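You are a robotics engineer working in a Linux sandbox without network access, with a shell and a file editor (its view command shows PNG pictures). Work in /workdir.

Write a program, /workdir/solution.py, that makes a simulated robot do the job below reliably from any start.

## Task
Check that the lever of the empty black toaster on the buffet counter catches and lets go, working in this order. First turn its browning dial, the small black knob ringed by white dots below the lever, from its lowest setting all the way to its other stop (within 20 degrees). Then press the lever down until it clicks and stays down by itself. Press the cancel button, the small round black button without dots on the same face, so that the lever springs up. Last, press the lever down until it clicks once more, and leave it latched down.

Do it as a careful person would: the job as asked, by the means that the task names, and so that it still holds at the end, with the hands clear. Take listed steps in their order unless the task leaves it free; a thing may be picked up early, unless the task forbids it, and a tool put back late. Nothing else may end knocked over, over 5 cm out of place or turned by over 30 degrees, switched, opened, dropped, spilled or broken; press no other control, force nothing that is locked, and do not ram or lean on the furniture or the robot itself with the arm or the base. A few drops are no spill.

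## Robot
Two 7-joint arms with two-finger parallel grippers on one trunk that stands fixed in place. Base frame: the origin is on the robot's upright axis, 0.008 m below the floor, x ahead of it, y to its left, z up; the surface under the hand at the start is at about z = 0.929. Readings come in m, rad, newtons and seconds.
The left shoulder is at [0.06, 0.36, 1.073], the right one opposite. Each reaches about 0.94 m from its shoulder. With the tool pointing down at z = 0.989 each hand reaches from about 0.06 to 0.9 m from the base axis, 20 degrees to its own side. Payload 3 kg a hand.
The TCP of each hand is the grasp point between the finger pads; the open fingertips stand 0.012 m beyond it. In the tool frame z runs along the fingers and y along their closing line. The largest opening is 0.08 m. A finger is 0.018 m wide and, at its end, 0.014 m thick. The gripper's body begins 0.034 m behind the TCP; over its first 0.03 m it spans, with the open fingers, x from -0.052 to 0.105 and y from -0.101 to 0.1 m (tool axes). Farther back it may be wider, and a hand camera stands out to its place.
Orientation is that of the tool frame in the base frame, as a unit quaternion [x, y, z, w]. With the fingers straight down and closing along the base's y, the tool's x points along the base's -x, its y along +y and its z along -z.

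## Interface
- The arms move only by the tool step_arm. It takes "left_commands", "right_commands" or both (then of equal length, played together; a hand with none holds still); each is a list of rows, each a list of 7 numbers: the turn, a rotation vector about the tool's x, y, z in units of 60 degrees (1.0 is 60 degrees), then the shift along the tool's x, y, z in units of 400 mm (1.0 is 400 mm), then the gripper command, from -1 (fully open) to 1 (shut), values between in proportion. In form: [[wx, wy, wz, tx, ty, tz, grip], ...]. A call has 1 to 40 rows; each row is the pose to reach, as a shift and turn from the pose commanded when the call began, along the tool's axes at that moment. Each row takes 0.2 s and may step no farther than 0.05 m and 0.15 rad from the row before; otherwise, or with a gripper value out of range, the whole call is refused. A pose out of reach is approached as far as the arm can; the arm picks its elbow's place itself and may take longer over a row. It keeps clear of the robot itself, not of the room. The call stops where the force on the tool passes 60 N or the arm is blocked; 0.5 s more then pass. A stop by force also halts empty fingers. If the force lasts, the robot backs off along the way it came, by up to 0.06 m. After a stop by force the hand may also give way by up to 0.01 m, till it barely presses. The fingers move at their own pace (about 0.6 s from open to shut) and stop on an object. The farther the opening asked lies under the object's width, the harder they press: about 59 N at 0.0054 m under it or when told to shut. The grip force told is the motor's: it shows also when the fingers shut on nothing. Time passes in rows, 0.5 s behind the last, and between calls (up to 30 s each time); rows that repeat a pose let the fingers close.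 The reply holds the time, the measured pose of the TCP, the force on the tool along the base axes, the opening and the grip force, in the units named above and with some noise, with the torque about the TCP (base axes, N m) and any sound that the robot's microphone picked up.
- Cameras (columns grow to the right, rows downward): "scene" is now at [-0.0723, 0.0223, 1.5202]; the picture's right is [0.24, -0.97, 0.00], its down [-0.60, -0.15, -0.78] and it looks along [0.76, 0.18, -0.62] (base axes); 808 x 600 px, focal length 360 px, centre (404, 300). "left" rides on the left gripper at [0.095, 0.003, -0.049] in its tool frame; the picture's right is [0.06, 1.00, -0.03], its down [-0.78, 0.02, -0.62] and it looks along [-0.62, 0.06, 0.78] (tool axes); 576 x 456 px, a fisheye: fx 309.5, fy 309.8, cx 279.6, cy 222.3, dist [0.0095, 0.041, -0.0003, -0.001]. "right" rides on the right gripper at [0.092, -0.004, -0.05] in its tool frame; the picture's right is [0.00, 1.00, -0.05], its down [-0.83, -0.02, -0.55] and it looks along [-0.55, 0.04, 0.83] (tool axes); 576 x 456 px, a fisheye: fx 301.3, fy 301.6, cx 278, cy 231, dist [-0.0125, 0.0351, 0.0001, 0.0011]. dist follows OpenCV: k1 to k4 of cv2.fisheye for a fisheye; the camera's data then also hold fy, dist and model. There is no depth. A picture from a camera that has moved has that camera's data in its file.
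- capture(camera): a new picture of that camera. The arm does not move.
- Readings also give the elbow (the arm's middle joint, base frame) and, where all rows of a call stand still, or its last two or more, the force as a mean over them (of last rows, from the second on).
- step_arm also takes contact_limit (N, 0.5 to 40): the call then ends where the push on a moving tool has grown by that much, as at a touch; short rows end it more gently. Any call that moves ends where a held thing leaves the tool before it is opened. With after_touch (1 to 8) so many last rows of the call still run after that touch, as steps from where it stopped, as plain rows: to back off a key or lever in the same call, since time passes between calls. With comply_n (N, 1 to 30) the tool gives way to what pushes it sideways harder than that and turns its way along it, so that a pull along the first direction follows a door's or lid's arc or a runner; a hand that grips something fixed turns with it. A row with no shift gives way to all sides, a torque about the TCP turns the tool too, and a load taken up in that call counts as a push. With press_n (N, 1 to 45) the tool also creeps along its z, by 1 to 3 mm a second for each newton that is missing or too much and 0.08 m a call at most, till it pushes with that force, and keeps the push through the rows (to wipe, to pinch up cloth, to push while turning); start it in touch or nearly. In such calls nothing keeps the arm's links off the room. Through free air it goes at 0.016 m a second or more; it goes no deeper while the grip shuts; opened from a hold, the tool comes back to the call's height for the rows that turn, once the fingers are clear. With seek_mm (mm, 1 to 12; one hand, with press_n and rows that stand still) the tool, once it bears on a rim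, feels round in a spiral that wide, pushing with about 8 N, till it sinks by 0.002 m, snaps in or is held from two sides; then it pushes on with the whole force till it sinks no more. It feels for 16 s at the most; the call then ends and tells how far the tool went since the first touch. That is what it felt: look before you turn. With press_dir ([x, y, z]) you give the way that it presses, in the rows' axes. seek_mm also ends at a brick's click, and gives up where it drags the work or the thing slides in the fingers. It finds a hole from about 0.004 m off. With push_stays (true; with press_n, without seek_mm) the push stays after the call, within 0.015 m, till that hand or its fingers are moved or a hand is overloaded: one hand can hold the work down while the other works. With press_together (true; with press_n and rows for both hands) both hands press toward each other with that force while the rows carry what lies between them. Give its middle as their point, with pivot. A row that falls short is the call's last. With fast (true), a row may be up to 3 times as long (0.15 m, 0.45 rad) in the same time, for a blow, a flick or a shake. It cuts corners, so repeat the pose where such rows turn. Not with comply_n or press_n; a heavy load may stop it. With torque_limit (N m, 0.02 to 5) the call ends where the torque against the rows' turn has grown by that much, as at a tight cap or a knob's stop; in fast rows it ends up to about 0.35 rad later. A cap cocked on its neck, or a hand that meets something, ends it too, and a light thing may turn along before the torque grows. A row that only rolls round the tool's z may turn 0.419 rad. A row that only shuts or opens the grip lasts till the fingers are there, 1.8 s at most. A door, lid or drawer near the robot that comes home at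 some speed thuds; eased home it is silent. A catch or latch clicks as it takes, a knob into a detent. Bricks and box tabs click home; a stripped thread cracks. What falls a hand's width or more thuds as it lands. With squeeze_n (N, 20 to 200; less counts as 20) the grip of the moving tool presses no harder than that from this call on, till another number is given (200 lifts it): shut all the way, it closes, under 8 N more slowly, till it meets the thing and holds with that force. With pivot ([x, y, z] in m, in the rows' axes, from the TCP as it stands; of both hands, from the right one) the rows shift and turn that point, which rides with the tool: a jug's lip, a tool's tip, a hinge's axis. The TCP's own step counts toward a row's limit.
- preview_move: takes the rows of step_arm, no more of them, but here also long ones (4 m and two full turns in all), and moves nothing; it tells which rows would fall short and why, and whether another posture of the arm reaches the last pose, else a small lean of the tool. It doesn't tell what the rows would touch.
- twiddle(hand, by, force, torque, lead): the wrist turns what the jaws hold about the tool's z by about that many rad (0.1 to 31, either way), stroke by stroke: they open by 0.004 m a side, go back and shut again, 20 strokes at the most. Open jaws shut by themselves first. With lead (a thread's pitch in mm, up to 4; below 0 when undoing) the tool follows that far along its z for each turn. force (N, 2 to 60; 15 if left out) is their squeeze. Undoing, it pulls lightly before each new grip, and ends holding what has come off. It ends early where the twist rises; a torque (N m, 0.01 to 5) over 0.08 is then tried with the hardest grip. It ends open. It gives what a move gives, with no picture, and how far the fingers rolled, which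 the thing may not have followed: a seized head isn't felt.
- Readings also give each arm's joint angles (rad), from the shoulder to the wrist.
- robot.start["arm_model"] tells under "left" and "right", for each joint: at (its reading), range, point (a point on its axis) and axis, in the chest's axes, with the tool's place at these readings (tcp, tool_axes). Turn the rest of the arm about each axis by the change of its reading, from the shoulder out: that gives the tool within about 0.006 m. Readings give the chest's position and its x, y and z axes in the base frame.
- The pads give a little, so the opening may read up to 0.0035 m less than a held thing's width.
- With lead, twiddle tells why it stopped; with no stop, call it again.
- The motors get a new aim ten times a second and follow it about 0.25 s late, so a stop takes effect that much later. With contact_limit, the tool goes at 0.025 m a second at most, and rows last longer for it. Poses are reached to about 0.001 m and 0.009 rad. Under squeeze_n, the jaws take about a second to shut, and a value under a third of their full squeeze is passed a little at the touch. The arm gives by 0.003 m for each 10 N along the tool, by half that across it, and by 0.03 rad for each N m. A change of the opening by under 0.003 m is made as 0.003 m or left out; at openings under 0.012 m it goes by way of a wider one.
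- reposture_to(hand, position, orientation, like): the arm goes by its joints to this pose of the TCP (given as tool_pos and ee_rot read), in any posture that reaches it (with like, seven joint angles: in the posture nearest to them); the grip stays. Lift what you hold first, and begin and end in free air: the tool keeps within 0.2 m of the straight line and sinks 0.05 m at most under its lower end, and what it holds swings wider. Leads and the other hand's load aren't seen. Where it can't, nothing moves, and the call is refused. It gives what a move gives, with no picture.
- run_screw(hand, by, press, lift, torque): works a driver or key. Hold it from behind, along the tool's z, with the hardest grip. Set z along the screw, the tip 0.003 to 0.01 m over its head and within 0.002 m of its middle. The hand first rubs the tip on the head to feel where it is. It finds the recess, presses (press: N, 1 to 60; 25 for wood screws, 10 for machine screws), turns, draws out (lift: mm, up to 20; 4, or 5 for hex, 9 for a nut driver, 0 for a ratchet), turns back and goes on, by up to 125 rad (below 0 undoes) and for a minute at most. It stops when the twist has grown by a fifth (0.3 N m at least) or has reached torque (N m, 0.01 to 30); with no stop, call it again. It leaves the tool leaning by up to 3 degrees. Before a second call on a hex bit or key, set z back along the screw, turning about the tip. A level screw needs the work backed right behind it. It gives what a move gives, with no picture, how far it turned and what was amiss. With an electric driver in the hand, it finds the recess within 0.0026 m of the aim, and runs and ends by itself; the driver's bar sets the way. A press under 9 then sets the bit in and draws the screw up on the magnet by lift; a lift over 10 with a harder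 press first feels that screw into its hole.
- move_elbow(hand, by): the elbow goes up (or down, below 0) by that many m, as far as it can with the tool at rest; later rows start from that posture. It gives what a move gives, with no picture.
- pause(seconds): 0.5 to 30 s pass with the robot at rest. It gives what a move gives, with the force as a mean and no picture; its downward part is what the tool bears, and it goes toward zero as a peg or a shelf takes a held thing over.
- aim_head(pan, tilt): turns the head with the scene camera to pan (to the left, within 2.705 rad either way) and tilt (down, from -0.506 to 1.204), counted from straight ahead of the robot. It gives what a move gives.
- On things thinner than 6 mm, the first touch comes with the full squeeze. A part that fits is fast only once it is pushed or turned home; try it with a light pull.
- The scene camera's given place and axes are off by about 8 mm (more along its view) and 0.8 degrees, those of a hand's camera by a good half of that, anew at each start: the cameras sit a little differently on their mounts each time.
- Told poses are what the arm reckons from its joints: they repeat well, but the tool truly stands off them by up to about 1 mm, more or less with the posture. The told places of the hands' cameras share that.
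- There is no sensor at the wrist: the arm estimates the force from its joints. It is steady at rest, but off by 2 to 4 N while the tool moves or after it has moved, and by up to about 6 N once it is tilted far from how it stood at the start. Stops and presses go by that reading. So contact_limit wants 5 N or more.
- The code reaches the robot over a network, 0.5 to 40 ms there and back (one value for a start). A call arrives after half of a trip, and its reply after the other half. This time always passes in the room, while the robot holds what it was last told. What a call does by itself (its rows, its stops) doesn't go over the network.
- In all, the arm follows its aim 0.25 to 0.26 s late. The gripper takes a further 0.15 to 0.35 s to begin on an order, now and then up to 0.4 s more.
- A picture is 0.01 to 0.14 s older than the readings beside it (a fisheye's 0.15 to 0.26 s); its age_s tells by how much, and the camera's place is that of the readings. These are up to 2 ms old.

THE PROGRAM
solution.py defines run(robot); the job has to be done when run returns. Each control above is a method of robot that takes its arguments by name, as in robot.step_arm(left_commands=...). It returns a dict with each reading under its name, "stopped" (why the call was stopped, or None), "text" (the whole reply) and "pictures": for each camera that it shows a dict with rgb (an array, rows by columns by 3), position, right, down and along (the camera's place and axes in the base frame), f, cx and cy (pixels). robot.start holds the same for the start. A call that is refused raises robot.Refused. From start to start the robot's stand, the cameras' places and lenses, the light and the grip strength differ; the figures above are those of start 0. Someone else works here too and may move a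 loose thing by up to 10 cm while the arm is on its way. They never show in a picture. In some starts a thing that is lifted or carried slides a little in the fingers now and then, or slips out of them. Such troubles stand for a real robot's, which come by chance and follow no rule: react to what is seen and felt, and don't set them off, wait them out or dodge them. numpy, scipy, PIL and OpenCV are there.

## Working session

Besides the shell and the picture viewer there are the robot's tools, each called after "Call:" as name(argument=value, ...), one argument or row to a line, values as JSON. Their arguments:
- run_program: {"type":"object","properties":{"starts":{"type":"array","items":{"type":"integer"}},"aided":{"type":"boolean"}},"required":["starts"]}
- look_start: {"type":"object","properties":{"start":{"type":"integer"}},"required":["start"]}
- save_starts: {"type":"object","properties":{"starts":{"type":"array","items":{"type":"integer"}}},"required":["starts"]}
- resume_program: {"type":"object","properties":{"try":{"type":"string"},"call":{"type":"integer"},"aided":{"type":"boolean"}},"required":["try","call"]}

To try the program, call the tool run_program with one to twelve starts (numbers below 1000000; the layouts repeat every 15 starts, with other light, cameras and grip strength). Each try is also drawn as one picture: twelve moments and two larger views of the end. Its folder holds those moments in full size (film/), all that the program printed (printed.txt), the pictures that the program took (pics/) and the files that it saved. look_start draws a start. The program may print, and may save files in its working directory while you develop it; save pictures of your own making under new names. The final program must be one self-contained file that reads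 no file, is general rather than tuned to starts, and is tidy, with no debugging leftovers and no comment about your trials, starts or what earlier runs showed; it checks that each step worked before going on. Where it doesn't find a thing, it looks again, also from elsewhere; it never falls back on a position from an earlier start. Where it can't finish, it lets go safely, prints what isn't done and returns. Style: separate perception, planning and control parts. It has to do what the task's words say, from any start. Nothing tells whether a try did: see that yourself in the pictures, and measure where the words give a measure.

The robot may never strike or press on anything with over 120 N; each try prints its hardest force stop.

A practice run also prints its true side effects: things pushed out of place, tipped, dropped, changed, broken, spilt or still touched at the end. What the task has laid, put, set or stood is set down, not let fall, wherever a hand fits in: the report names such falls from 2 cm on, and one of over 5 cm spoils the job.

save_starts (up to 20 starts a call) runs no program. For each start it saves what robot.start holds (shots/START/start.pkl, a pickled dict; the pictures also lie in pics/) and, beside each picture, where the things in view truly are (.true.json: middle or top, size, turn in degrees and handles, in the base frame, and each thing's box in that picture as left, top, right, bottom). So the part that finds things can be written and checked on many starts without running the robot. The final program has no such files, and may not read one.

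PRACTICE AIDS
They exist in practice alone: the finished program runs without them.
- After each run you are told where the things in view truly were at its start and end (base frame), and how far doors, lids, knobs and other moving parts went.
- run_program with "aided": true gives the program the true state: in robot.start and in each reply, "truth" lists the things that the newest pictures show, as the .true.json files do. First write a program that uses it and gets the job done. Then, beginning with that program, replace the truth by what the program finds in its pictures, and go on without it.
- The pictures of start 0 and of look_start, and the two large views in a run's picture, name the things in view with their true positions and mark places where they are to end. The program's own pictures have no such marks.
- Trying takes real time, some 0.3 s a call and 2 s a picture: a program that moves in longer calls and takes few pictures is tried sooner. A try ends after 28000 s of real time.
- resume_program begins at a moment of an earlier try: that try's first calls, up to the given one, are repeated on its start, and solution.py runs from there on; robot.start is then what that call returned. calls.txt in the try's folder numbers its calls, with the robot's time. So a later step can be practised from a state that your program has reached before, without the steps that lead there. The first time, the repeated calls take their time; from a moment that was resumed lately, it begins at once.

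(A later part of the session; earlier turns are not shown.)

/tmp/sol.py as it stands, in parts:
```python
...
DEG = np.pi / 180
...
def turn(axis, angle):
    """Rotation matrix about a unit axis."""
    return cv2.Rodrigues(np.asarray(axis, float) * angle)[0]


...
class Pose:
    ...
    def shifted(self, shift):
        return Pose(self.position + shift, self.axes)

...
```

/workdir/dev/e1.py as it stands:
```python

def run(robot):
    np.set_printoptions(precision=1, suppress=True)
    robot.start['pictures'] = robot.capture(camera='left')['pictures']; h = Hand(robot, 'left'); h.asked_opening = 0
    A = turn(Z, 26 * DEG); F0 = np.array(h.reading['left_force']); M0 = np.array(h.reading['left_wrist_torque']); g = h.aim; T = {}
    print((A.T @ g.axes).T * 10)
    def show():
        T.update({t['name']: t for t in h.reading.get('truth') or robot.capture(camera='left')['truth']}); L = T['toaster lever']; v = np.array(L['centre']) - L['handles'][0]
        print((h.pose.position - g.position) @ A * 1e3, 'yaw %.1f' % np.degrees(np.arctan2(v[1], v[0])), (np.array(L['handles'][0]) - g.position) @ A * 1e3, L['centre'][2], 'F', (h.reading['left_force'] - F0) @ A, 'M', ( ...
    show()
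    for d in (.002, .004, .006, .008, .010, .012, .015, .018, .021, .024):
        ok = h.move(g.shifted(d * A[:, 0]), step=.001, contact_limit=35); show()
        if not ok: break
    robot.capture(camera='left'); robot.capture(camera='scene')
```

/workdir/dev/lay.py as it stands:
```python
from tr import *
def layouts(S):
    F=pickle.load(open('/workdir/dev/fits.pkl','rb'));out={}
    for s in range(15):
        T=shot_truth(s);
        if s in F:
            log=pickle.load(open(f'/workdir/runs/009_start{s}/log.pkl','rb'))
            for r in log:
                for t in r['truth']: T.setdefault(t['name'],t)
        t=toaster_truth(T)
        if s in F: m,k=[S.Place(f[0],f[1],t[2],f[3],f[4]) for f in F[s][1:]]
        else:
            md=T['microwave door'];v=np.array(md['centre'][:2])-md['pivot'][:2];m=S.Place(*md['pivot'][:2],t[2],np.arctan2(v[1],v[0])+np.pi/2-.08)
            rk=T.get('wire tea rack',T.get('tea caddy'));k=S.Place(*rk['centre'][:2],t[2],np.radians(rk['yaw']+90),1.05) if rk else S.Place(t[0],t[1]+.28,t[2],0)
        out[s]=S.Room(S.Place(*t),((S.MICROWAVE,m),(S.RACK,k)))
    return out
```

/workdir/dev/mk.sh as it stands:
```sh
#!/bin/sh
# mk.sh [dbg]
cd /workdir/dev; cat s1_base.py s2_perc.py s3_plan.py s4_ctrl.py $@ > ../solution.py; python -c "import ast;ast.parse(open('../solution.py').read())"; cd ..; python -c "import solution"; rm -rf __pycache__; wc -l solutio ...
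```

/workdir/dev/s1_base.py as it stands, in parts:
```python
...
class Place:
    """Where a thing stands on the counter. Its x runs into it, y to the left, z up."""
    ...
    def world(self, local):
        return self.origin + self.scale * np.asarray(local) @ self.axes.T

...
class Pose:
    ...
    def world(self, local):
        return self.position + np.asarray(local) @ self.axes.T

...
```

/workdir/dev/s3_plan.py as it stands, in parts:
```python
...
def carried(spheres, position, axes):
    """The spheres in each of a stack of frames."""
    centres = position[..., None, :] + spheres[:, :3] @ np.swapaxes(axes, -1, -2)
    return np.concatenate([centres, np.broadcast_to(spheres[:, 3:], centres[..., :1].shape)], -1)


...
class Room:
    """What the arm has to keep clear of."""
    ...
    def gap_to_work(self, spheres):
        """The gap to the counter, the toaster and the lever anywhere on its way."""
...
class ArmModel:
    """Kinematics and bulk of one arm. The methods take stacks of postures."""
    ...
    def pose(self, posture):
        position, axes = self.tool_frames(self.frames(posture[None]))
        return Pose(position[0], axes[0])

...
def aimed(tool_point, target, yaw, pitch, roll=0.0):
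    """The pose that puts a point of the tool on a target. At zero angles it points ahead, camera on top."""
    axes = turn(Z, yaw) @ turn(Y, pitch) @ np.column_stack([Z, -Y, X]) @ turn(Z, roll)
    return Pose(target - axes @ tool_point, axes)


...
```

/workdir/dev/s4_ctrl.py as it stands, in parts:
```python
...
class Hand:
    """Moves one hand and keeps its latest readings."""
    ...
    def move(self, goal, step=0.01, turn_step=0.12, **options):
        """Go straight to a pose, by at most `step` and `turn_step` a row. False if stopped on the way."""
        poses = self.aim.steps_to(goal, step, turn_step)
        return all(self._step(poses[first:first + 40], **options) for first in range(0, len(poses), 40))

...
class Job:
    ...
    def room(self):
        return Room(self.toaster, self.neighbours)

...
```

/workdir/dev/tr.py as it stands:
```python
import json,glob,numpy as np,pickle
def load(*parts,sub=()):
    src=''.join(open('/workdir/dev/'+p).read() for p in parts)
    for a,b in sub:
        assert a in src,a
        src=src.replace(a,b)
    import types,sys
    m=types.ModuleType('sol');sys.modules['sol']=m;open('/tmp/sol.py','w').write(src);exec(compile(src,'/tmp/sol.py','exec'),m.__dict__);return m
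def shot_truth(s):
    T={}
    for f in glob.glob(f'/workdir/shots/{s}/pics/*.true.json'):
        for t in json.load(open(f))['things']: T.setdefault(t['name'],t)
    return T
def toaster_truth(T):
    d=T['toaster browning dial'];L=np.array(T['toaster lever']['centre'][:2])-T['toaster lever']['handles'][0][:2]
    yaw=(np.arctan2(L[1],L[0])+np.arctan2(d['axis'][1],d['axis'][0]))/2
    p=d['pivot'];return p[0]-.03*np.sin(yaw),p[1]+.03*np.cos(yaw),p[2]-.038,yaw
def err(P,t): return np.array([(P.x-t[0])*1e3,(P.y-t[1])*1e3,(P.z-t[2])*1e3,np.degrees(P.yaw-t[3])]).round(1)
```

```bash
cd /workdir; cat dev/s1_base.py
```

```text
"""Test a toaster: dial to its far stop, latch the lever, cancel, latch again.

The file has four parts: shapes, perception, planning and control.
Lengths are in metres and angles in radians unless a name says degrees.
"""
from contextlib import ExitStack, suppress
from dataclasses import dataclass, replace
from itertools import islice, product

import cv2
import numpy as np
from scipy.ndimage import map_coordinates
from scipy.optimize import least_squares
from scipy.spatial.transform import Rotation

DEG = np.pi / 180
X, Y, Z = np.eye(3)


class Unfinished(Exception):
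    """A step could not be done; the message says why."""


class NotSeen(Unfinished):
    """The toaster doesn't show where it is looked for."""


class OutOfReach(Unfinished):
    """The working arm has no free way to where it is needed."""


# =============================================================================
# Shapes
# =============================================================================

def turn(axis, angle):
    """Rotation matrix about a unit axis."""
    return cv2.Rodrigues(np.asarray(axis, float) * angle)[0]


def rotvec(matrix):
    return Rotation.from_matrix(matrix).as_rotvec()


@dataclass(frozen=True)
class Place:
    """Where a thing stands on the counter. Its x runs into it, y to the left, z up."""
    x: float
    y: float
    z: float
    yaw: float
    scale: float = 1.0

    @property
    def origin(self):
        return np.array([self.x, self.y, self.z])

    @property
    def axes(self):
        return turn(Z, self.yaw)

    def world(self, local):
        return self.origin + self.scale * np.asarray(local) @ self.axes.T

    def local(self, world):
        return (np.asarray(world) - self.origin) @ self.axes / self.scale

    def pose(self, local):
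        """A hand's pose in the base frame, from one in this thing's axes."""
        return Pose(self.world(local.position), self.axes @ local.axes)


@dataclass(frozen=True, eq=False)
class Pose:
    """Position and axes of a hand's TCP."""
    position: np.ndarray
    axes: np.ndarray

    def world(self, local):
        return self.position + np.asarray(local) @ self.axes.T

    def shifted(self, shift):
        return Pose(self.position + shift, self.axes)

    def turned(self, axis, angle, about):
        rotation = turn(axis, angle)
        return Pose(about + rotation @ (self.position - about), rotation @ self.axes)

    def steps_to(self, goal, step, turn_step):
        """Evenly spaced poses on the straight way to the goal, the goal included."""
        shift, twist = goal.position - self.position, rotvec(goal.axes @ self.axes.T)
        count = int(max(np.linalg.norm(shift) / step, np.linalg.norm(twist) / turn_step)) + 1
        return [Pose(self.position + part * shift, turn(twist, part) @ self.axes)
                for part in np.arange(1, count + 1) / count]


ROUGH_COUNTER_Z = 0.923

# The toaster, counted from the foot of the middle of its control face.
TOASTER_SIZE = np.array([0.27, 0.17, 0.19])
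TOASTER_CORNER = 0.045
FRONT_RIM = np.array([0.038, 0.0, 0.19])
PLATE_CENTRE = np.array([0.135, 0.0, 0.1918])
PLATE_HALF = (0.091, 0.052)
SLOT_HALF_LENGTH, SLOT_INNER, SLOT_OUTER = 0.082, 0.013, 0.043
DIAL = np.array([0.0, -0.03, 0.038])
DIAL_DIAMETER = 0.0228
DIAL_RANGE = 250 * DEG
NUMERAL_RADIUS = 0.0225
NUMERAL_ANGLES = np.array([0, 50, 100, 250]) * DEG  # those that the knob doesn't hide from above
POINTER_PROUD = 0.0115
CANCEL = np.array([-0.0038, 0.03, 0.038])
CANCEL_TRAVEL = 0.002
LEVER_TOP = np.array([-0.012, 0.0, 0.163])
LEVER_SIZE = np.array([0.019, 0.032, 0.010])
LEVER_TRAVEL = 0.076


def on_dial(angle, radius, proud=0.0):
    """Toaster points round the dial; the angle runs clockwise from the top."""
    angle, radius = np.broadcast_arrays(angle, radius)
    return DIAL + np.stack([np.full(angle.shape, -proud), -radius * np.sin(angle), radius * np.cos(angle)], -1)


@dataclass(frozen=True)
class Neighbour:
    """A thing beside the toaster: the lines by which it is found and the boxes to keep out of."""
    name: str
    lines: np.ndarray
    boxes: tuple
    yaw_range: float
    scale_range: float


def outline(*chains):
    return np.array([pair for chain in chains for pair in zip(chain, chain[1:])], float)


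def microwave_shape():
    """Counted from the foot of its front left corner."""
    depth, width, top, bottom, door = 0.385, -0.5, 0.291, 0.01, 0.03
    lines = outline(
        [(0, -0.3, bottom), (0, 0, bottom), (0, 0, top), (0, -0.3, top)],
        [(0, 0, top), (depth, 0, top), (depth, 0, 0.15)],
        [(0, 0, bottom), (0.2, 0, bottom)],
        [(door, 0, bottom), (door, 0, top), (door, -0.2, top)],
        [(0, 0, 0.061), (0, -0.3, 0.061)],
        [(0, -0.042, 0.061), (0, -0.042, 0.249)],
        [(0, 0, 0.249), (0, -0.3, 0.249)])
    boxes = (((0, width, 0), (depth, 0, top)),
             ((0.02, width, top), (depth, 0.015, top + 0.06)),  # what may lie on it
             ((0.05, width, top), (depth, -0.2, top + 0.24)),
             ((-0.055, width, 0), (0, -0.33, top)))  # its handle and dial
    return Neighbour("microwave", lines, boxes, 20 * DEG, 0.02)


def rack_shape():
    """Counted from the middle of its foot."""
    a, b, rail, knee, top = 0.118, 0.083, 0.135, 0.217, 0.223
    sides = [chain for y in (-b, b) for chain in (
        [(a, y, 0), (-a, y, 0), (-a, y, rail), (0.005, y, knee), (a, y, top), (a, y, 0)],
        [(-a, y, rail), (a, y, rail)])]
    bars = [[(x, -b, z), (x, b, z)] for x, z in ((-a, 0.002), (-a, rail), (a, rail), (a, top))]
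    a, b = a + 0.004, b + 0.004
    boxes = (((-a, -b, 0), (a, b, 0.165)), ((-0.08, -b, 0), (a, b, 0.195)), ((-0.04, -b, 0), (a, b, 0.228)),
             ((-0.1, b, 0), (a, 0.4, 0.15)))  # the last is for the bins beside it
    return Neighbour("wire rack", outline(*sides, *bars), boxes, 60 * DEG, 0.13)


MICROWAVE, RACK = microwave_shape(), rack_shape()
# Where things may stand as long as they have not been looked at, counted from the toaster's foot.
UNSEEN = Neighbour("unseen", outline(), (((-0.17, -1, 0), (1, 1, 0.3)), ((-0.12, -1, 0), (1, -0.3, 0.53))), 0, 0)
```

```bash
cd /workdir; dev/mk.sh e1.py; sed -n 160,200p runs/029_start65/calls.txt | cut -c1-200
```

```text
1275 solution.py
160 266.6 s capture
161 270.4 s reposture_to
162 271.4 s pause
163 271.4 s capture
164 272.8 s reposture_to
165 274.5 s reposture_to
166 275.6 s reposture_to
167 277.9 s step_arm
168 279.7 s step_arm
169 280.6 s step_arm
170 281.9 s step_arm
171 284.0 s reposture_to
172 285.1 s step_arm
173 286.1 s pause
174 286.1 s capture
175 290.4 s reposture_to
176 291.4 s pause
177 291.4 s capture
178 293.0 s reposture_to
179 294.7 s reposture_to
180 295.7 s reposture_to
181 298.0 s step_arm
182 299.8 s step_arm
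183 301.3 s step_arm
184 302.6 s step_arm
185 304.6 s reposture_to
186 305.8 s step_arm
187 306.8 s pause
188 306.8 s capture
189 311.1 s reposture_to
190 312.1 s pause
191 312.1 s capture
192 314.3 s reposture_to
193 316.6 s step_arm
194 318.4 s step_arm
195 319.7 s step_arm
196 321.0 s step_arm
197 322.6 s reposture_to
198 324.0 s reposture_to
199 325.1 s step_arm
200 326.1 s pause
```

Call:
resume_program(
  try="029_start65",
  call=168,
  aided=true,
)

```text
start 65: the program ran to its end; ended at 291 s after 14 calls; force stops 0; side effects: toaster was pushed out of place; toaster is still touched; picture: runs/030_start65/film.png
truly, at the start (base frame, m): toaster browning dial middle [0.728, 0.171, 0.966], turned to 0.0 degrees (shut 0.0, open 250.0); toaster lever middle [0.793, 0.264, 1.054], slid to -0.0 (shut 0.0, open 0.076); microwave door middle [0.616, -0.083, 1.081], turned to 0.0 degrees (shut 0.0, open 100.0); dispenser napkin middle [0.759, -0.236, 1.317], its own corners [[0.704, -0.162, 1.317], [0.702, -0.301, 1.318], [0.81, -0.308, 1.318], [0.812, -0.169, 1.319]], 100% lying open; napkin dispenser middle [0.759, -0.233, 1.307], turned -89.0 degrees; wrapped napkin refill middle [0.759, -0.233, 1.277], turned -89.0 degrees; dispenser napkin middle [0.763, -0.236, 1.316], its own corners [[0.708, -0.162, 1.316], [0.706, -0.301, 1.316], [0.814, -0.308, 1.318], [0.816, -0.169, 1.316]], 100% lying open; wrapped napkin bundle middle [0.759, -0.233, 1.413], turned -89.0 degrees; breakfast plate middle [0.839, 0.017, 1.25], turned -141.0 degrees; breakfast plate middle [0.839, 0.016, 1.244], turned -147.0 degrees; breakfast plate middle [0.838, 0.016, 1.237], turned -145.0 degrees; breakfast plate middle [0.839, 0.016, 1.23], turned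 -142.0 degrees; microwave time dial middle [0.593, -0.333, 1.087], turned to 0.0 degrees (shut 0.0, open 330.0)
truly, at the end (base frame, m): toaster browning dial middle [0.652, 0.2, 0.966], turned to 250.0 degrees (shut 0.0, open 250.0); toaster lever middle [0.736, 0.276, 1.054], slid to -0.0 (shut 0.0, open 0.076); toaster cancel button middle [0.628, 0.255, 0.966], slid to -0.0 (shut 0.0, open 0.002); toaster middle [0.764, 0.29, 1.023], turned -63.0 degrees; tea caddy middle [0.674, 0.5, 0.988], turned -65.0 degrees; wire tea rack middle [0.674, 0.5, 1.044], turned -65.0 degrees; stirrer drawer middle [0.619, 0.381, 0.764], slid to 0.0 (shut 0.0, open 0.38); microwave door middle [0.616, -0.083, 1.081], turned to 0.0 degrees (shut 0.0, open 100.0); microwave turntable middle [0.797, -0.09, 0.976], turned to 0.0 degrees (shut 0.0, open 90.0); breakfast plate middle [0.839, 0.016, 1.23], turned -142.0 degrees; breakfast plate middle [0.838, 0.016, 1.237], turned -145.0 degrees; breakfast plate middle [0.839, 0.016, 1.244], turned -147.0 degrees; breakfast plate middle [0.839, 0.017, 1.25], turned -141.0 degrees
truly, parts that move: toaster browning dial turns from 0 (shut) to 250 (open) degrees: 0 at the start, 0 to 250 on the way, 250 at the end; toaster lever slides from 0 (shut) to 76 (open) mm: -0 at the start, -0 to 75.4 on the way, -0 at the end; microwave door turns from 0 (shut) to 100 (open) degrees: 0 at the start, 0 to 0 on the way, 0 at the end; microwave time dial turns from 0 (shut) to 330 (open) degrees: 0 at the start, 0 to 0 on the way, 0 at the end; microwave turntable turns from 0 (shut) to 90 (open) degrees: 0 at the start, 0 to 0 on the way, 0 at the end; stirrer drawer slides from 0 (shut) to 380 (open) mm: 0 at the start, 0 to 0 on the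 way, 0 at the end; microwave stop button slides from 0 (shut) to 2 (open) mm: -0 at the start, -0 to -0 on the way, -0 at the end; toaster cancel button slides from 0 (shut) to 2 (open) mm: -0 at the start, -0 to -0 on the way, -0 at the end
[[ 1.4  7.6  6.3]
 [ 1.6 -6.4  7.5]
 [ 9.8 -0.  -2.1]]
[0. 0. 0.] yaw 25.9 [ 3.8 -1.3 71.9] 1.054 F [0. 0. 0.] M [0. 0. 0.]  
[ 2.5 -0.   0.1] yaw 25.9 [ 3.8 -1.3 71.9] 1.054 F [-0.1 -1.2  0.1] M [-1.3 -2.7  7. ]  
[ 3.3 -0.1  0.4] yaw 25.9 [ 3.8 -1.3 71.9] 1.054 F [-2.8 -1.3 -0.5] M [  4.6 -11.1  -5. ]  
[ 3.3 -0.1  0.4] yaw 25.9 [ 3.8 -1.3 71.9] 1.054 F [-8.1  1.6 -0.6] M [ -0.3 -16.6   0. ]  
[ 3.3 -0.1  0.3] yaw 25.9 [ 3.8 -1.3 71.9] 1.054 F [-12.9   2.7  -0.5] M [ -0.2 -25.5   2. ]  
[ 3.3 -0.1  0.3] yaw 25.9 [ 3.8 -1.3 71.9] 1.054 F [-16.    2.7   0.2] M [  1.6 -26.4   1. ]  
[ 5.1 -2.1  1. ] yaw 26.6 [ 6.1 -3.5 71.9] 1.054 F [-18.4  -0.1   0.4] M [ -0.1 -32.2  -4. ]  
[ 7.  -2.1  1.4] yaw 26.6 [ 8.3 -3.5 71.9] 1.054 F [-18.3   1.3   1.7] M [ -5.5 -34.  -15. ]  
[ 9.2 -3.2  1.7] yaw 26.6 [10.1 -4.4 71.9] 1.054 F [-17.2  -2.5   1.2] M [ -6.  -30.5  -7. ]  
[11.2 -3.   1.9] yaw 26.6 [12.3 -4.4 71.9] 1.054 F [-20.4   0.5   2.5] M [-15.7 -41.3  -8. ]  
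[12.9 -3.3  2. ] yaw 27.0 [14.1 -5.2 71.9] 1.054 F [-23.9   0.3   4.9] M [-18.8 -45.4  -7. ]
```

```bash
cd /workdir; cat dev/dbg.py; grep -n -i "stop" runs/029_start65/o.txt | cut -c1-330 | head -20; grep -n -i "stop" runs/029_start85/o.txt | cut -c1-330 | head; grep -n -i "stop" runs/025_start35/o.txt | cut -c1-330 | head
```

```text
# ---- DEBUG WRAPPER (not in final) ----
import pickle, time
_run = run
def run(robot):
    np.set_printoptions(precision=2, suppress=True, linewidth=170)
    out = open('o.txt', 'w'); LOG = []; T = {}; J = []
    def P(*a): print(*a, file=out, flush=True)
    def tt():
        if 'toaster browning dial' not in T or 'toaster lever' not in T: return None
        d = T['toaster browning dial']; yaw = np.arctan2(d['axis'][1], d['axis'][0])
        L = np.array(T['toaster lever']['centre'][:2]) - T['toaster lever']['handles'][0][:2]; yaw = (yaw + np.arctan2(L[1], L[0])) / 2
        p = d['pivot']; return np.array([p[0] - .03 * np.sin(yaw), p[1] + .03 * np.cos(yaw), p[2] - .038, yaw])
    class R:
        start = robot.start; Refused = robot.Refused
        def __getattr__(s, n):
            def f(**k):
                try: r = getattr(robot, n)(**k)
                except robot.Refused as e: P('REFUSED', n, str(e)[:200]); raise
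                for t in r.get('truth') or []: T[t['name']] = t
                h = k.get('hand') or ('left' if 'left_commands' in k else 'right' if 'right_commands' in k else J[0].hand.side if J and J[0].hand else None)
                if h and n != 'capture':
                    o = {a: b for a, b in k.items() if a in ('contact_limit', 'torque_limit', 'squeeze_n', 'press_n')}
                    P('  ', n[:4], h[0], '%.1f' % r['t'], o or '', np.array(r[h + '_tool_pos']) * 1e3, 'F', np.array(r[h + '_force']), 'M', np.array(r[h + '_wrist_torque']), r[h + '_opening'], 'q', np.array(r[h + '_joint angles']), r['stopped'] or '', r.get('heard', ''))
                return r
            return f
    def wrap(cls, name, after):
        f = getattr(cls, name)
        def g(s, *a, **k):
            r = f(s, *a, **k); after(s, a, r); return r
        setattr(cls, name, g)
    wrap(Job, '__init__', lambda s, a, r: J.append(s))
    def added(s, a, r):
        t = tt(); LOG.append(dict(pic=a[0], values=s.values, ok=r, truth=dict(T), t=t, fresh=len(s.looks) <= 1))
        n = s.looks[-1][1] if r else []
        P('LOOK', len(LOG) - 1, r, len(n), 'err', None if t is None else (s.values[:4] - t) * (1e3, 1e3, 1e3, 57.3), 'at', s.values[:4] * (1e3, 1e3, 1e3, 57.3), 'mnt', s.values[4:] * 1e3)
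    wrap(ToasterTracker, 'add', added)
    wrap(ToasterTracker, 'expect', lambda s, a, r: P('EXPECT', s.values[:4] * (1e3, 1e3, 1e3, 57.3)))
    wrap(Planner, 'shift', lambda s, a, r: P('SHIFT', r and (round(r[0] / DEG), round(r[1] * 1e3)), 'dep %.2f' % departure(a[0].toaster, a[1]), [[round(c * 1e3) for c, _ in s.ranked(a[0], w)[:1]] for w in a[2]]))
    for name in ('survey', 'make_room', 'turn_dial', 'latch', 'cancel', 'press_button_steadied', 'tap_button'): wrap(Job, name, lambda s, a, r, name=name: P('DONE', name))
    G = globals()
    for name, key in (('dial_angle', 'toaster browning dial'), ('lever_is_down', 'toaster lever')):
        def g(*a, f=G[name], name=name, key=key):
            r = f(*a); P('SEE', name, r, T.get(key, {}).get('now')); return r
        G[name] = g
    fn = find_neighbour
    def g2(*a):
        p, sc = fn(*a); P('NEIGH', p.origin * 1e3, round(p.yaw / DEG), '%.2f score %.3f' % (p.scale, sc)); return p, sc
    G['find_neighbour'] = g2
    try: _run(R())
    finally: pickle.dump(LOG, open('log.pkl', 'wb'))
206:   step l 280.6 {'contact_limit': 35} [ 617.8  222.1 1020. ] F [ 4.2  1.2 -0.3] M [ 0.11 -0.04  0.17] 0.0 q [ 0.18  0.07  0.27  2.41 -2.    1.01  0.25] stopped in row 2 (left hand): the force on the tool passed its limit at 60 N (the readings are from after the stop); the commanded pose is now the measured one 
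224:   step l 301.3 {'contact_limit': 35} [ 623.5  220.7 1020.2] F [ 0.3  0.9 -0.5] M [0.06 0.09 0.04] 0.0 q [ 0.15  0.08  0.29  2.39 -2.02  1.02  0.26] stopped in row 3 (left hand): the force on the tool passed its limit at 60 N (the readings are from after the stop); the commanded pose is now the measured one 
240:   step l 319.7 {'contact_limit': 35} [ 624.8  222.9 1020.6] F [0.1 1.4 2.2] M [0.02 0.05 0.06] 0.0 q [ 0.09  0.04  0.27  2.43 -2.3   0.86  0.37] stopped in row 3 (left hand): the force on the tool passed its limit at 60 N (the readings are from after the stop); the commanded pose is now the measured one 
257:   step l 338.4 {'contact_limit': 35} [ 624.5  222.7 1020.3] F [5.6 2.2 0.3] M [ 0.03  0.01 -0.06] 0.0 q [ 0.07  0.04  0.3   2.43 -2.27  0.86  0.35] stopped in row 2 (left hand): the force on the tool passed its limit at 60 N (the readings are from after the stop); the commanded pose is now the measured one 
274:   step l 357.9 {'contact_limit': 35} [ 631.9  222.9 1019.6] F [ 2.2  1.1 -0.4] M [ 0.05 -0.04  0.04] 0.0 q [ 0.04  0.06  0.32  2.41 -2.3   0.86  0.36] stopped in row 4 (left hand): the force on the tool passed its limit at 60 N (the readings are from after the stop); the commanded pose is now the measured one 
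344:   step r 468.8 {'contact_limit': 35} [ 636.6  227.7 1021.1] F [ 0.9  0.6 -2.6] M [-0.27 -0.27  0.33] 0.0 q [ 1.03  0.69 -0.23  1.48 -1.99  0.58 -1.66] stopped in row 3 (right hand): the force on the tool changed by as much as was asked; the commanded pose now lies on the row's line, as far along as the tool got 
364:   step r 492.2 {'contact_limit': 35} [ 640.8  234.6 1020.3] F [ 2.1  0.  -1.8] M [-0.19 -0.29  0.27] 0.0 q [ 1.13  0.74 -0.37  1.43 -1.89  0.53 -1.67] stopped in row 3 (right hand): the force on the tool changed by as much as was asked; the commanded pose now lies on the row's line, as far along as the tool got 
201:   step l 273.0 {'contact_limit': 35} [ 594.6  -34.9 1022.5] F [ 2.1 -1.8 -2.2] M [ 0.01 -0.29  0.1 ] 0.0 q [ 0.19  0.39  0.7   2.1  -2.05  1.25  0.09] stopped in row 8 (left hand): the force on the tool changed by as much as was asked; the commanded pose now lies on the row's line, as far along as the tool got 
229:   step l 297.9 {'contact_limit': 35} [ 635.4  236.4 1021.5] F [ 1.1  0.8 -0.1] M [-0.2  -0.22 -0.05] 0.0 q [ 0.52  0.08 -0.14  2.38 -2.09  0.93  0.28] stopped in row 5 (left hand): the force on the tool changed by as much as was asked; the commanded pose now lies on the row's line, as far along as the tool got 
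```

View /workdir/runs/030_start65/film.png

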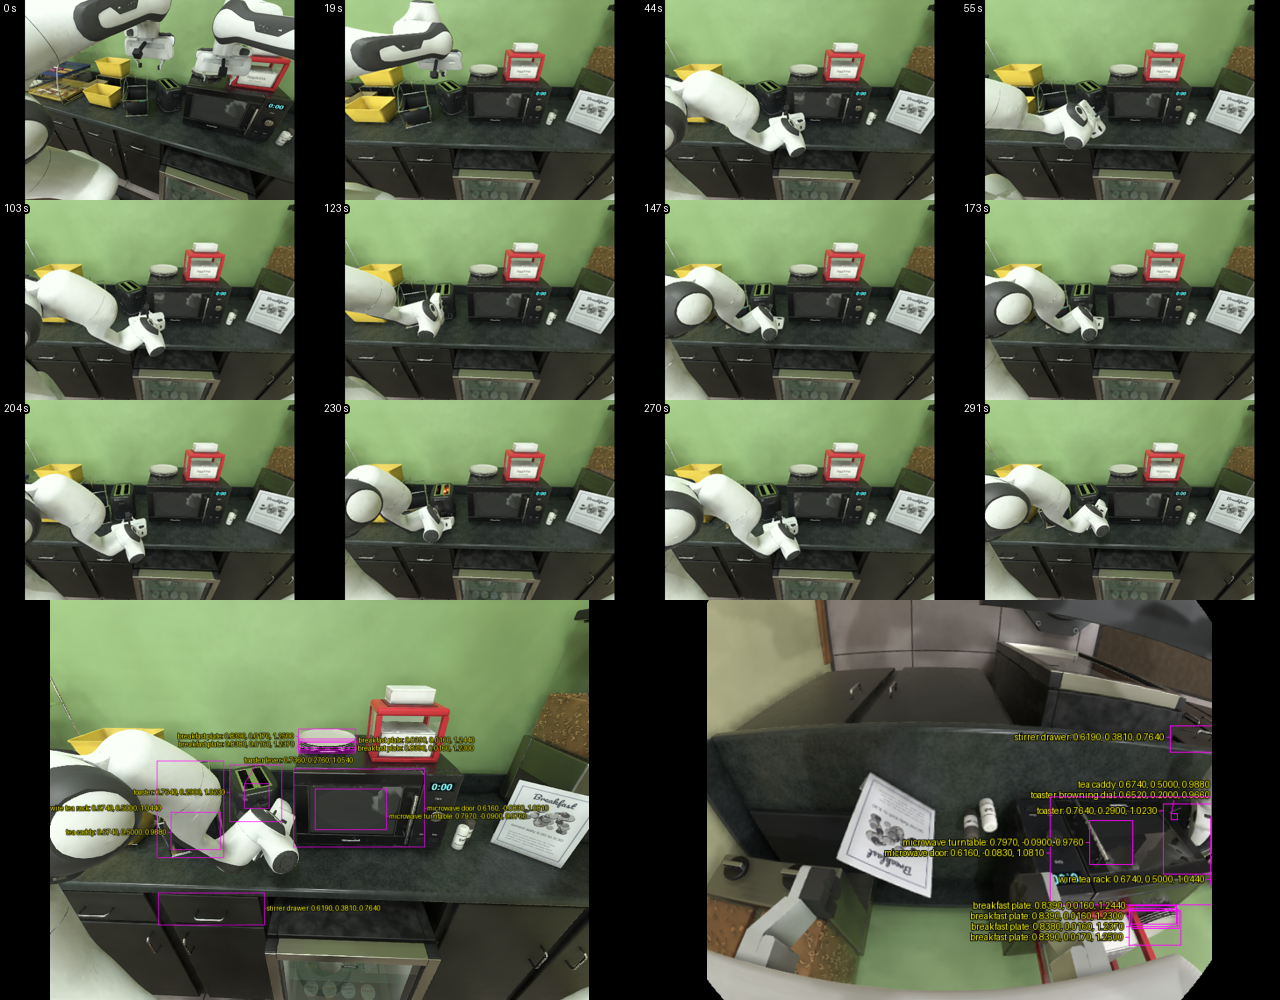

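```bash
cd /workdir; cat > dev/e1.py <<'EOF'

def run(robot):
    np.set_printoptions(precision=1, suppress=True)
    robot.start['pictures'] = robot.capture(camera='left')['pictures']; h = Hand(robot, 'left'); h.asked_opening = 0
    A = turn(Z, 26 * DEG); F0 = np.array(h.reading['left_force']); g = h.aim
    def show(n):
        print(n, (h.pose.position - g.position) @ A * 1e3, 'F', (h.reading['left_force'] - F0) @ A, (h.reading['stopped'] or '')[11:80], h.heard)
    x = 0.0
    for name, y, z, step in (('low', 0, -.012, .01), ('right', -.012, 0, .01), ('left', .012, 0, .01), ('slow', 0, 0, .0015), ('same', 0, 0, .01)):
        h.move(g.shifted(A @ (x - .004, y, z)))
        h.move(g.shifted(A @ (x + .024, y, z)), step=step, contact_limit=40); show(name)
        x = (h.pose.position - g.position) @ A[:, 0] - .003
        h.move(h.aim.shifted(-.015 * A[:, 0]))
EOF
dev/mk.sh e1.py
```

```text
1274 solution.py
```

Call:
resume_program(
  try="029_start65",
  call=168,
)

```text
start 65: the program ran to its end; ended at 301 s after 17 calls; force stops 3, the hardest at 60 N; side effects: none; picture: runs/031_start65/film.png
truly, at the start (base frame, m): toaster browning dial middle [0.728, 0.171, 0.966], turned to 0.0 degrees (shut 0.0, open 250.0); toaster lever middle [0.793, 0.264, 1.054], slid to -0.0 (shut 0.0, open 0.076); microwave door middle [0.616, -0.083, 1.081], turned to 0.0 degrees (shut 0.0, open 100.0); dispenser napkin middle [0.759, -0.236, 1.317], its own corners [[0.704, -0.162, 1.317], [0.702, -0.301, 1.318], [0.81, -0.308, 1.318], [0.812, -0.169, 1.319]], 100% lying open; napkin dispenser middle [0.759, -0.233, 1.307], turned -89.0 degrees; wrapped napkin refill middle [0.759, -0.233, 1.277], turned -89.0 degrees; dispenser napkin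 middle [0.763, -0.236, 1.316], its own corners [[0.708, -0.162, 1.316], [0.706, -0.301, 1.316], [0.814, -0.308, 1.318], [0.816, -0.169, 1.316]], 100% lying open; wrapped napkin bundle middle [0.759, -0.233, 1.413], turned -89.0 degrees; breakfast plate middle [0.839, 0.017, 1.25], turned -141.0 degrees; breakfast plate middle [0.839, 0.016, 1.244], turned -147.0 degrees; breakfast plate middle [0.838, 0.016, 1.237], turned -145.0 degrees; breakfast plate middle [0.839, 0.016, 1.23], turned -142.0 degrees; microwave time dial middle [0.593, -0.333, 1.087], turned to 0.0 degrees (shut 0.0, open 330.0)
truly, at the end (base frame, m): toaster browning dial middle [0.678, 0.199, 0.966], turned to 250.0 degrees (shut 0.0, open 250.0); toaster lever middle [0.759, 0.279, 1.054], slid to -0.0 (shut 0.0, open 0.076); toaster cancel button middle [0.652, 0.253, 0.966], slid to -0.0 (shut 0.0, open 0.002); toaster middle [0.786, 0.294, 1.023], turned -61.0 degrees; tea caddy middle [0.674, 0.5, 0.988], turned -65.0 degrees; wire tea rack middle [0.674, 0.5, 1.044], turned -65.0 degrees; stirrer drawer middle [0.619, 0.381, 0.764], slid to 0.0 (shut 0.0, open 0.38); microwave door middle [0.616, -0.083, 1.081], turned to 0.0 degrees (shut 0.0, open 100.0); breakfast plate middle [0.839, 0.016, 1.23], turned -142.0 degrees; microwave turntable middle [0.797, -0.09, 0.976], turned to 0.0 degrees (shut 0.0, open 90.0); breakfast plate middle [0.838, 0.016, 1.237], turned -145.0 degrees; breakfast plate middle [0.839, 0.016, 1.244], turned -147.0 degrees; breakfast plate middle [0.839, 0.017, 1.25], turned -141.0 degrees
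truly, parts that move: toaster browning dial turns from 0 (shut) to 250 (open) degrees: 0 at the start, 0 to 250 on the way, 250 at the end; toaster lever slides from 0 (shut) to 76 (open) mm: -0 at the start, -0 to -0 on the way, -0 at the end; microwave door turns from 0 (shut) to 100 (open) degrees: 0 at the start, 0 to 0 on the way, 0 at the end; microwave time dial turns from 0 (shut) to 330 (open) degrees: 0 at the start, 0 to 0 on the way, 0 at the end; toaster cancel button slides from 0 (shut) to 2 (open) mm: -0 at the start, -0 to -0 on the way, -0 at the end; stirrer drawer slides from 0 (shut) to 380 (open) mm: 0 at the start, 0 to 0 on the way, 0 at the end; microwave turntable turns from 0 (shut) to 90 (open) degrees: 0 at the start, 0 to 0 on the way, 0 at the end
low [ 10.2  -3.  -11.5] F [-4.8  1.9 -1.3] row 3 (left hand): the force on the tool passed its limit at 60 N (th 
right [ 16.9 -15.7   1. ] F [-3.7  0.8  1.6] row 3 (left hand): the force on the tool passed its limit at 60 N (th 
left [21.8 11.3 -0.1] F [-0.4 -0.   0.1] row 3 (left hand): the force on the tool changed by as much as was as 
slow [32.9 -1.7  2.4] F [-21.4   1.9   6.9]  
same [36.4 -2.4  0.1] F [-3.7  0.6  1.5] row 3 (left hand): the force on the tool passed its limit at 60 N (th
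```

```bash
cd /workdir; cat > dev/e1.py <<'EOF'

def run(robot):
    np.set_printoptions(precision=1, suppress=True)
    robot.start['pictures'] = robot.capture(camera='left')['pictures']; h = Hand(robot, 'left'); h.asked_opening = 0
    A = turn(Z, 26 * DEG); F0 = np.array(h.reading['left_force']); g = h.aim
    def show(n):
        print(n, (h.pose.position - g.position) @ A * 1e3, 'F', (h.reading['left_force'] - F0) @ A, (h.reading['stopped'] or '')[11:80], h.heard)
    x = 0.0
    for name, d, z, step in (('1mm', .038, 0, .001), ('2mm', .03, 0, .002), ('2mm rising', .03, 0.005, .002)):
        h.move(g.shifted(A @ (x - .002, 0, 0)))
        h.move(g.shifted(A @ (x + d - .002, 0, z)), step=step, contact_limit=40); show(name)
        x = (h.pose.position - g.position) @ A[:, 0] - .001
        h.move(h.aim.shifted(-.015 * A[:, 0]))
EOF
dev/mk.sh e1.py
```

```text
1274 solution.py
```

Call:
resume_program(
  try="029_start65",
  call=168,
)

```text
start 65: the program ran to its end; ended at 300 s after 11 calls; force stops 1, the hardest at 60 N; side effects: none; picture: runs/032_start65/film.png
truly, at the start (base frame, m): toaster browning dial middle [0.728, 0.171, 0.966], turned to 0.0 degrees (shut 0.0, open 250.0); toaster lever middle [0.793, 0.264, 1.054], slid to -0.0 (shut 0.0, open 0.076); microwave door middle [0.616, -0.083, 1.081], turned to 0.0 degrees (shut 0.0, open 100.0); dispenser napkin middle [0.759, -0.236, 1.317], its own corners [[0.704, -0.162, 1.317], [0.702, -0.301, 1.318], [0.81, -0.308, 1.318], [0.812, -0.169, 1.319]], 100% lying open; napkin dispenser middle [0.759, -0.233, 1.307], turned -89.0 degrees; wrapped napkin refill middle [0.759, -0.233, 1.277], turned -89.0 degrees; dispenser napkin middle [0.763, -0.236, 1.316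], its own corners [[0.708, -0.162, 1.316], [0.706, -0.301, 1.316], [0.814, -0.308, 1.318], [0.816, -0.169, 1.316]], 100% lying open; wrapped napkin bundle middle [0.759, -0.233, 1.413], turned -89.0 degrees; breakfast plate middle [0.839, 0.017, 1.25], turned -141.0 degrees; breakfast plate middle [0.839, 0.016, 1.244], turned -147.0 degrees; breakfast plate middle [0.838, 0.016, 1.237], turned -145.0 degrees; breakfast plate middle [0.839, 0.016, 1.23], turned -142.0 degrees; microwave time dial middle [0.593, -0.333, 1.087], turned to 0.0 degrees (shut 0.0, open 330.0)
truly, at the end (base frame, m): toaster browning dial middle [0.691, 0.208, 0.966], turned to 250.0 degrees (shut 0.0, open 250.0); toaster lever middle [0.773, 0.286, 1.054], slid to -0.0 (shut 0.0, open 0.076); toaster cancel button middle [0.665, 0.262, 0.966], slid to -0.0 (shut 0.0, open 0.002); toaster middle [0.8, 0.301, 1.023], turned -62.0 degrees; tea caddy middle [0.674, 0.5, 0.988], turned -65.0 degrees; wire tea rack middle [0.674, 0.5, 1.044], turned -65.0 degrees; stirrer drawer middle [0.619, 0.381, 0.764], slid to 0.0 (shut 0.0, open 0.38); microwave door middle [0.616, -0.083, 1.081], turned to 0.0 degrees (shut 0.0, open 100.0); breakfast plate middle [0.839, 0.016, 1.23], turned -142.0 degrees; breakfast plate middle [0.838, 0.016, 1.237], turned -145.0 degrees; breakfast plate middle [0.839, 0.016, 1.244], turned -147.0 degrees; microwave turntable middle [0.797, -0.09, 0.976], turned to 0.0 degrees (shut 0.0, open 90.0); breakfast plate middle [0.839, 0.017, 1.25], turned -141.0 degrees
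truly, parts that move: toaster browning dial turns from 0 (shut) to 250 (open) degrees: 0 at the start, 0 to 250 on the way, 250 at the end; toaster lever slides from 0 (shut) to 76 (open) mm: -0 at the start, -0 to -0 on the way, -0 at the end; microwave door turns from 0 (shut) to 100 (open) degrees: 0 at the start, 0 to 0 on the way, 0 at the end; microwave time dial turns from 0 (shut) to 330 (open) degrees: 0 at the start, 0 to 0 on the way, 0 at the end; toaster cancel button slides from 0 (shut) to 2 (open) mm: -0 at the start, -0 to -0 on the way, -0 at the end; stirrer drawer slides from 0 (shut) to 380 (open) mm: 0 at the start, 0 to 0 on the way, 0 at the end; microwave turntable turns from 0 (shut) to 90 (open) degrees: 0 at the start, 0 to 0 on the way, 0 at the end
1mm [14.9 -3.7  1. ] F [-4.3  0.8 -0.4] row 30 (left hand): the force on the tool passed its limit at 60 N (t 
2mm [32.1 -2.9  2.9] F [-23.9   1.6   5.5]  
2mm rising [51.5 -3.2  6.8] F [-18.2   0.4   2.5]
```

```bash
cd /workdir; sed -n 1,40p dev/p3.py; grep -n "contact_limit': 30" runs/029_start65/o.txt | cut -c1-130 | head -12; grep -n NEIGH runs/029_start65/o.txt | head -4; sed -n 200,207p runs/029_start65/o.txt | cut -c1-200
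```

```text
from lay import *
import time,sys
np.set_printoptions(precision=1,suppress=True,linewidth=160)
S=load('s1_base.py','s2_perc.py','s3_plan.py');L=layouts(S);D=S.DEG
for s,r0 in L.items():
  st=pickle.load(open(f'../shots/{s}/start.pkl','rb'))
  for h in sys.argv[1:] or S.sides_by_preference(st,r0.toaster)[:1]:
    arm=S.ArmModel(st,h);P=S.Planner(arm);q=np.array(st[h+'_joint angles']);r=r0;t0=time.time();o=[]
    q=arm.solve(S.aimed(np.zeros(3),r.toaster.origin+(-.2,0,.35),0,70*D,np.pi),q[None],30)[0][0]
    def go(ways,tag):
        global q
        for w,rt in P.approaches(r,q,ways):
            q=rt[-1];Q=[q]
            for p in w.poses[1:]: q=arm.solve(r.toaster.pose(p),q[None],8)[0][0];Q.append(q)
            Q=np.array(Q);g=r.gap(arm.bulk(Q,False)).min();sl=arm.slack(Q).min();hg=r.gap_to_neighbours(arm.bulk(Q,True)).min()
            o.append('%s%d'%(tag,len(rt))+('(h%d)'%(hg*1e3) if hg<.015 else '')+('(g%d)'%(g*1e3) if g<.02 else '')+('(s%.2f)'%sl if sl<.15 else ''));return
        o.append(tag+'FAIL')
    for roll in (-50,0,50): go(P.viewpoints(r,roll*D,.18),'v')
    for tasks,far in (((S.DIAL_WAYS,S.CANCEL_WAYS,S.LEVER_WAYS),2.8),((S.LEVER_WAYS,),.8)):
        for k in range(4):
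            sh=P.shift(r,r0.toaster,tasks,far)
            if sh is None: o.append('NOSHIFT');break
            if not any(sh): break
            o.append('[%d %d]'%(round(sh[0]/D),round(sh[1]*1e3)))
            if sh[0] or sh[1]>0: sh=(sh[0],max(sh[1],0));go(S.leading_ways(*sh),'S')
            else: go(S.pushing_ways(-sh[1]),'P')
            o.append('b%d'%(1e3*r.gap_to_neighbours(np.array([(*p,.045) for pl in S.led(r.toaster,*sh)[1:] for p in pl.world([(x,y,.1) for x in np.linspace(.045,.225,19) for y in (-.04,.04)])]))+6))
            r=S.replace(r,toaster=S.led(r.toaster,*sh)[-1]);o.append('dep%.1f'%S.departure(r.toaster,r0.toaster))
        for tag,ways in zip('DCL'[-len(tasks):],tasks): go(P.viewpoints(r,0,.18),'v');go(ways,tag)
    print(s,h[0],' '.join(o).replace('v1 ',''),'%.0fs'%(time.time()-t0))
57:   step l 115.0 {'contact_limit': 30} [ 696.7  190.2 1087.2] F [  9.1   3.1 -10.2] M [-0.12 -0.37 -0.07] 0.0115 q [ 0.48  0.12 
59:   step l 116.9 {'contact_limit': 30} [ 671.9  210.5 1087.2] F [ 7.3  4.7 -9.1] M [ 0.02 -0.6  -0.43] 0.0115 q [ 0.47  0.04 -0.
61:   step l 118.7 {'contact_limit': 30} [ 647.   233.3 1088. ] F [ 12.2   5.2 -10.5] M [ 0.12 -0.37 -0.5 ] 0.0115 q [ 0.45 -0.05 
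63:   step l 120.5 {'contact_limit': 30} [ 626.  258. 1088.] F [ 10.2   3.  -10.7] M [ 0.12 -0.59 -0.34] 0.0115 q [ 0.43 -0.12 -0.
65:   step l 122.3 {'contact_limit': 30} [ 607.6  284.6 1088.3] F [ 10.8   1.8 -10.5] M [ 0.2  -0.41 -0.47] 0.0112 q [ 0.41 -0.19 
178:   step l 253.4 {'contact_limit': 30} [ 608.3  281.9 1087. ] F [11.3  1.4 -9.7] M [ 0.2  -0.11 -0.08] 0.0115 q [ 0.19 -0.15  0
180:   step l 254.5 {'contact_limit': 30} [ 609.9  268.7 1089.4] F [ 2.8  2.6 -5.6] M [ 0.18 -0.17  0.48] 0.0112 q [ 0.21 -0.14  0
182:   step l 255.6 {'contact_limit': 30} [ 612.2  253.4 1090.4] F [-4.6  2.  -0.9] M [ 0.2  -0.25  0.42] 0.0112 q [ 0.22 -0.12  0
184:   step l 256.7 {'contact_limit': 30} [ 615.9  239.  1091.9] F [-7.  1.  1.] M [ 0.32 -0.22  0.2 ] 0.0109 q [ 0.24 -0.1   0.15
186:   step l 257.7 {'contact_limit': 30} [ 620.8  223.9 1092.6] F [-11.3  -0.1   2.7] M [ 0.24 -0.33  0.24] 0.0109 q [ 0.25 -0.07
14:NEIGH [604.47 111.15 920.58] 1 1.01 score 0.159
15:NEIGH [673.95 501.7  920.58] 25 1.02 score 0.171
39:NEIGH [600.03 110.2  926.78] 3 0.99 score 0.120
40:NEIGH [674.86 499.86 926.78] 24 1.02 score 0.136
SEE lever_is_down False -0.0
   repo l 272.8  [ 481.1  167.2 1047.3] F [5.9 0.8 0.1] M [ 0.16 -0.01  0.14] 0.0339 q [ 0.4  -0.14  0.43  2.69 -1.79  1.36 -0.56]  
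   repo l 274.5  [ 527.9  207.3 1056.7] F [ 5.5 -1.1 -1. ] M [ 0.13 -0.04  0.25] 0.0339 q [ 0.26 -0.23  0.33  2.63 -1.81  1.    0.18]  
   repo l 275.6  [ 587.7  207.3 1026.2] F [ 5.1 -0.4  0.5] M [0.06 0.03 0.17] 0.0339 q [ 0.21  0.    0.3   2.47 -1.94  1.03  0.24]  
   step l 277.9 {'squeeze_n': 20} [ 587.6  207.1 1025.9] F [5.4 0.2 0.3] M [0.07 0.02 0.16] 0.0 q [ 0.21  0.    0.3   2.47 -1.94  1.03  0.24]  
   step l 279.7 {'contact_limit': 7} [ 615.1  220.7 1019. ] F [ 5.2  0.7 -0.1] M [0.12 0.08 0.14] 0.0 q [ 0.18  0.07  0.27  2.41 -2.    1.01  0.25]  
   step l 280.6 {'contact_limit': 35} [ 617.8  222.1 1020. ] F [ 4.2  1.2 -0.3] M [ 0.11 -0.04  0.17] 0.0 q [ 0.18  0.07  0.27  2.41 -2.    1.01  0.25] stopped in row 2 (left hand): the force on the t
EXPECT [633.6  228.38 926.84  25.78]
```

```bash
cd /workdir/dev; cat > t1.py <<'EOF'
from lay import *
S=load('s1_base.py','s2_perc.py','s3_plan.py');D=S.DEG
import glob
for s in (0,3,5):
  st=pickle.load(open(f'../shots/{s}/start.pkl','rb'))
  for side in ('left','right'):
    arm=S.ArmModel(st,side);room=S.Room(S.Place(0,0,0,0));o=[]
    for roll,pitch,h in ((0,16,.062),(25,18,.064),(50,24,.072),(50,28,.069),(-50,28,.069),(50,12,.093)):
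      g=[]
      for skew in (0,-12,12):
        c=S.aimed(np.zeros(3),np.zeros(3),skew*D,pitch*D,roll*D).world(S.TIP_CORNERS)
        x,y,z=c[c[:,0]>c[:,0].max()-1e-4].mean(0)
        t=S.aimed(np.zeros(3),np.array([-x,-y,h]),skew*D,pitch*D,roll*D)
        b=S.carried(arm.hand,t.position,t.axes)
        g.append('%d'%(room.gap_to_work(b)*1e3))
      o.append('%d/%d: c%d low%d %s'%(roll,pitch,(h+z)*1e3,(b[:,2]-b[:,3]).min()*1e3,','.join(g)))
    print(s,side[0],' | '.join(o))
EOF
python t1.py
```

```text
0 l 0/16: c67 low23 9,11,9 | 25/18: c63 low24 21,19,9 | 50/24: c80 low11 11,9,11 | 50/28: c76 low13 9,3,10 | -50/28: c76 low13 9,10,3 | 50/12: c105 low18 18,13,18
0 r 0/16: c67 low23 10,11,12 | 25/18: c63 low24 21,19,7 | 50/24: c80 low11 11,9,11 | 50/28: c76 low13 9,3,10 | -50/28: c76 low13 9,10,3 | 50/12: c105 low18 18,13,18
3 l 0/16: c67 low23 9,10,11 | 25/18: c63 low24 21,19,6 | 50/24: c80 low11 11,9,11 | 50/28: c76 low13 9,3,10 | -50/28: c76 low13 9,10,3 | 50/12: c105 low18 18,13,18
3 r 0/16: c67 low23 10,12,11 | 25/18: c63 low24 21,19,9 | 50/24: c80 low11 11,9,11 | 50/28: c76 low13 9,3,10 | -50/28: c76 low13 9,10,3 | 50/12: c105 low18 18,13,18
5 l 0/16: c67 low23 10,11,11 | 25/18: c63 low24 21,19,7 | 50/24: c80 low11 11,9,11 | 50/28: c76 low13 9,3,10 | -50/28: c76 low13 9,10,3 | 50/12: c105 low18 18,13,18
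5 r 0/16: c67 low23 6,9,7 | 25/18: c63 low24 21,19,7 | 50/24: c80 low11 11,9,11 | 50/28: c76 low13 9,3,10 | -50/28: c76 low13 9,10,3 | 50/12: c105 low18 18,13,18
```

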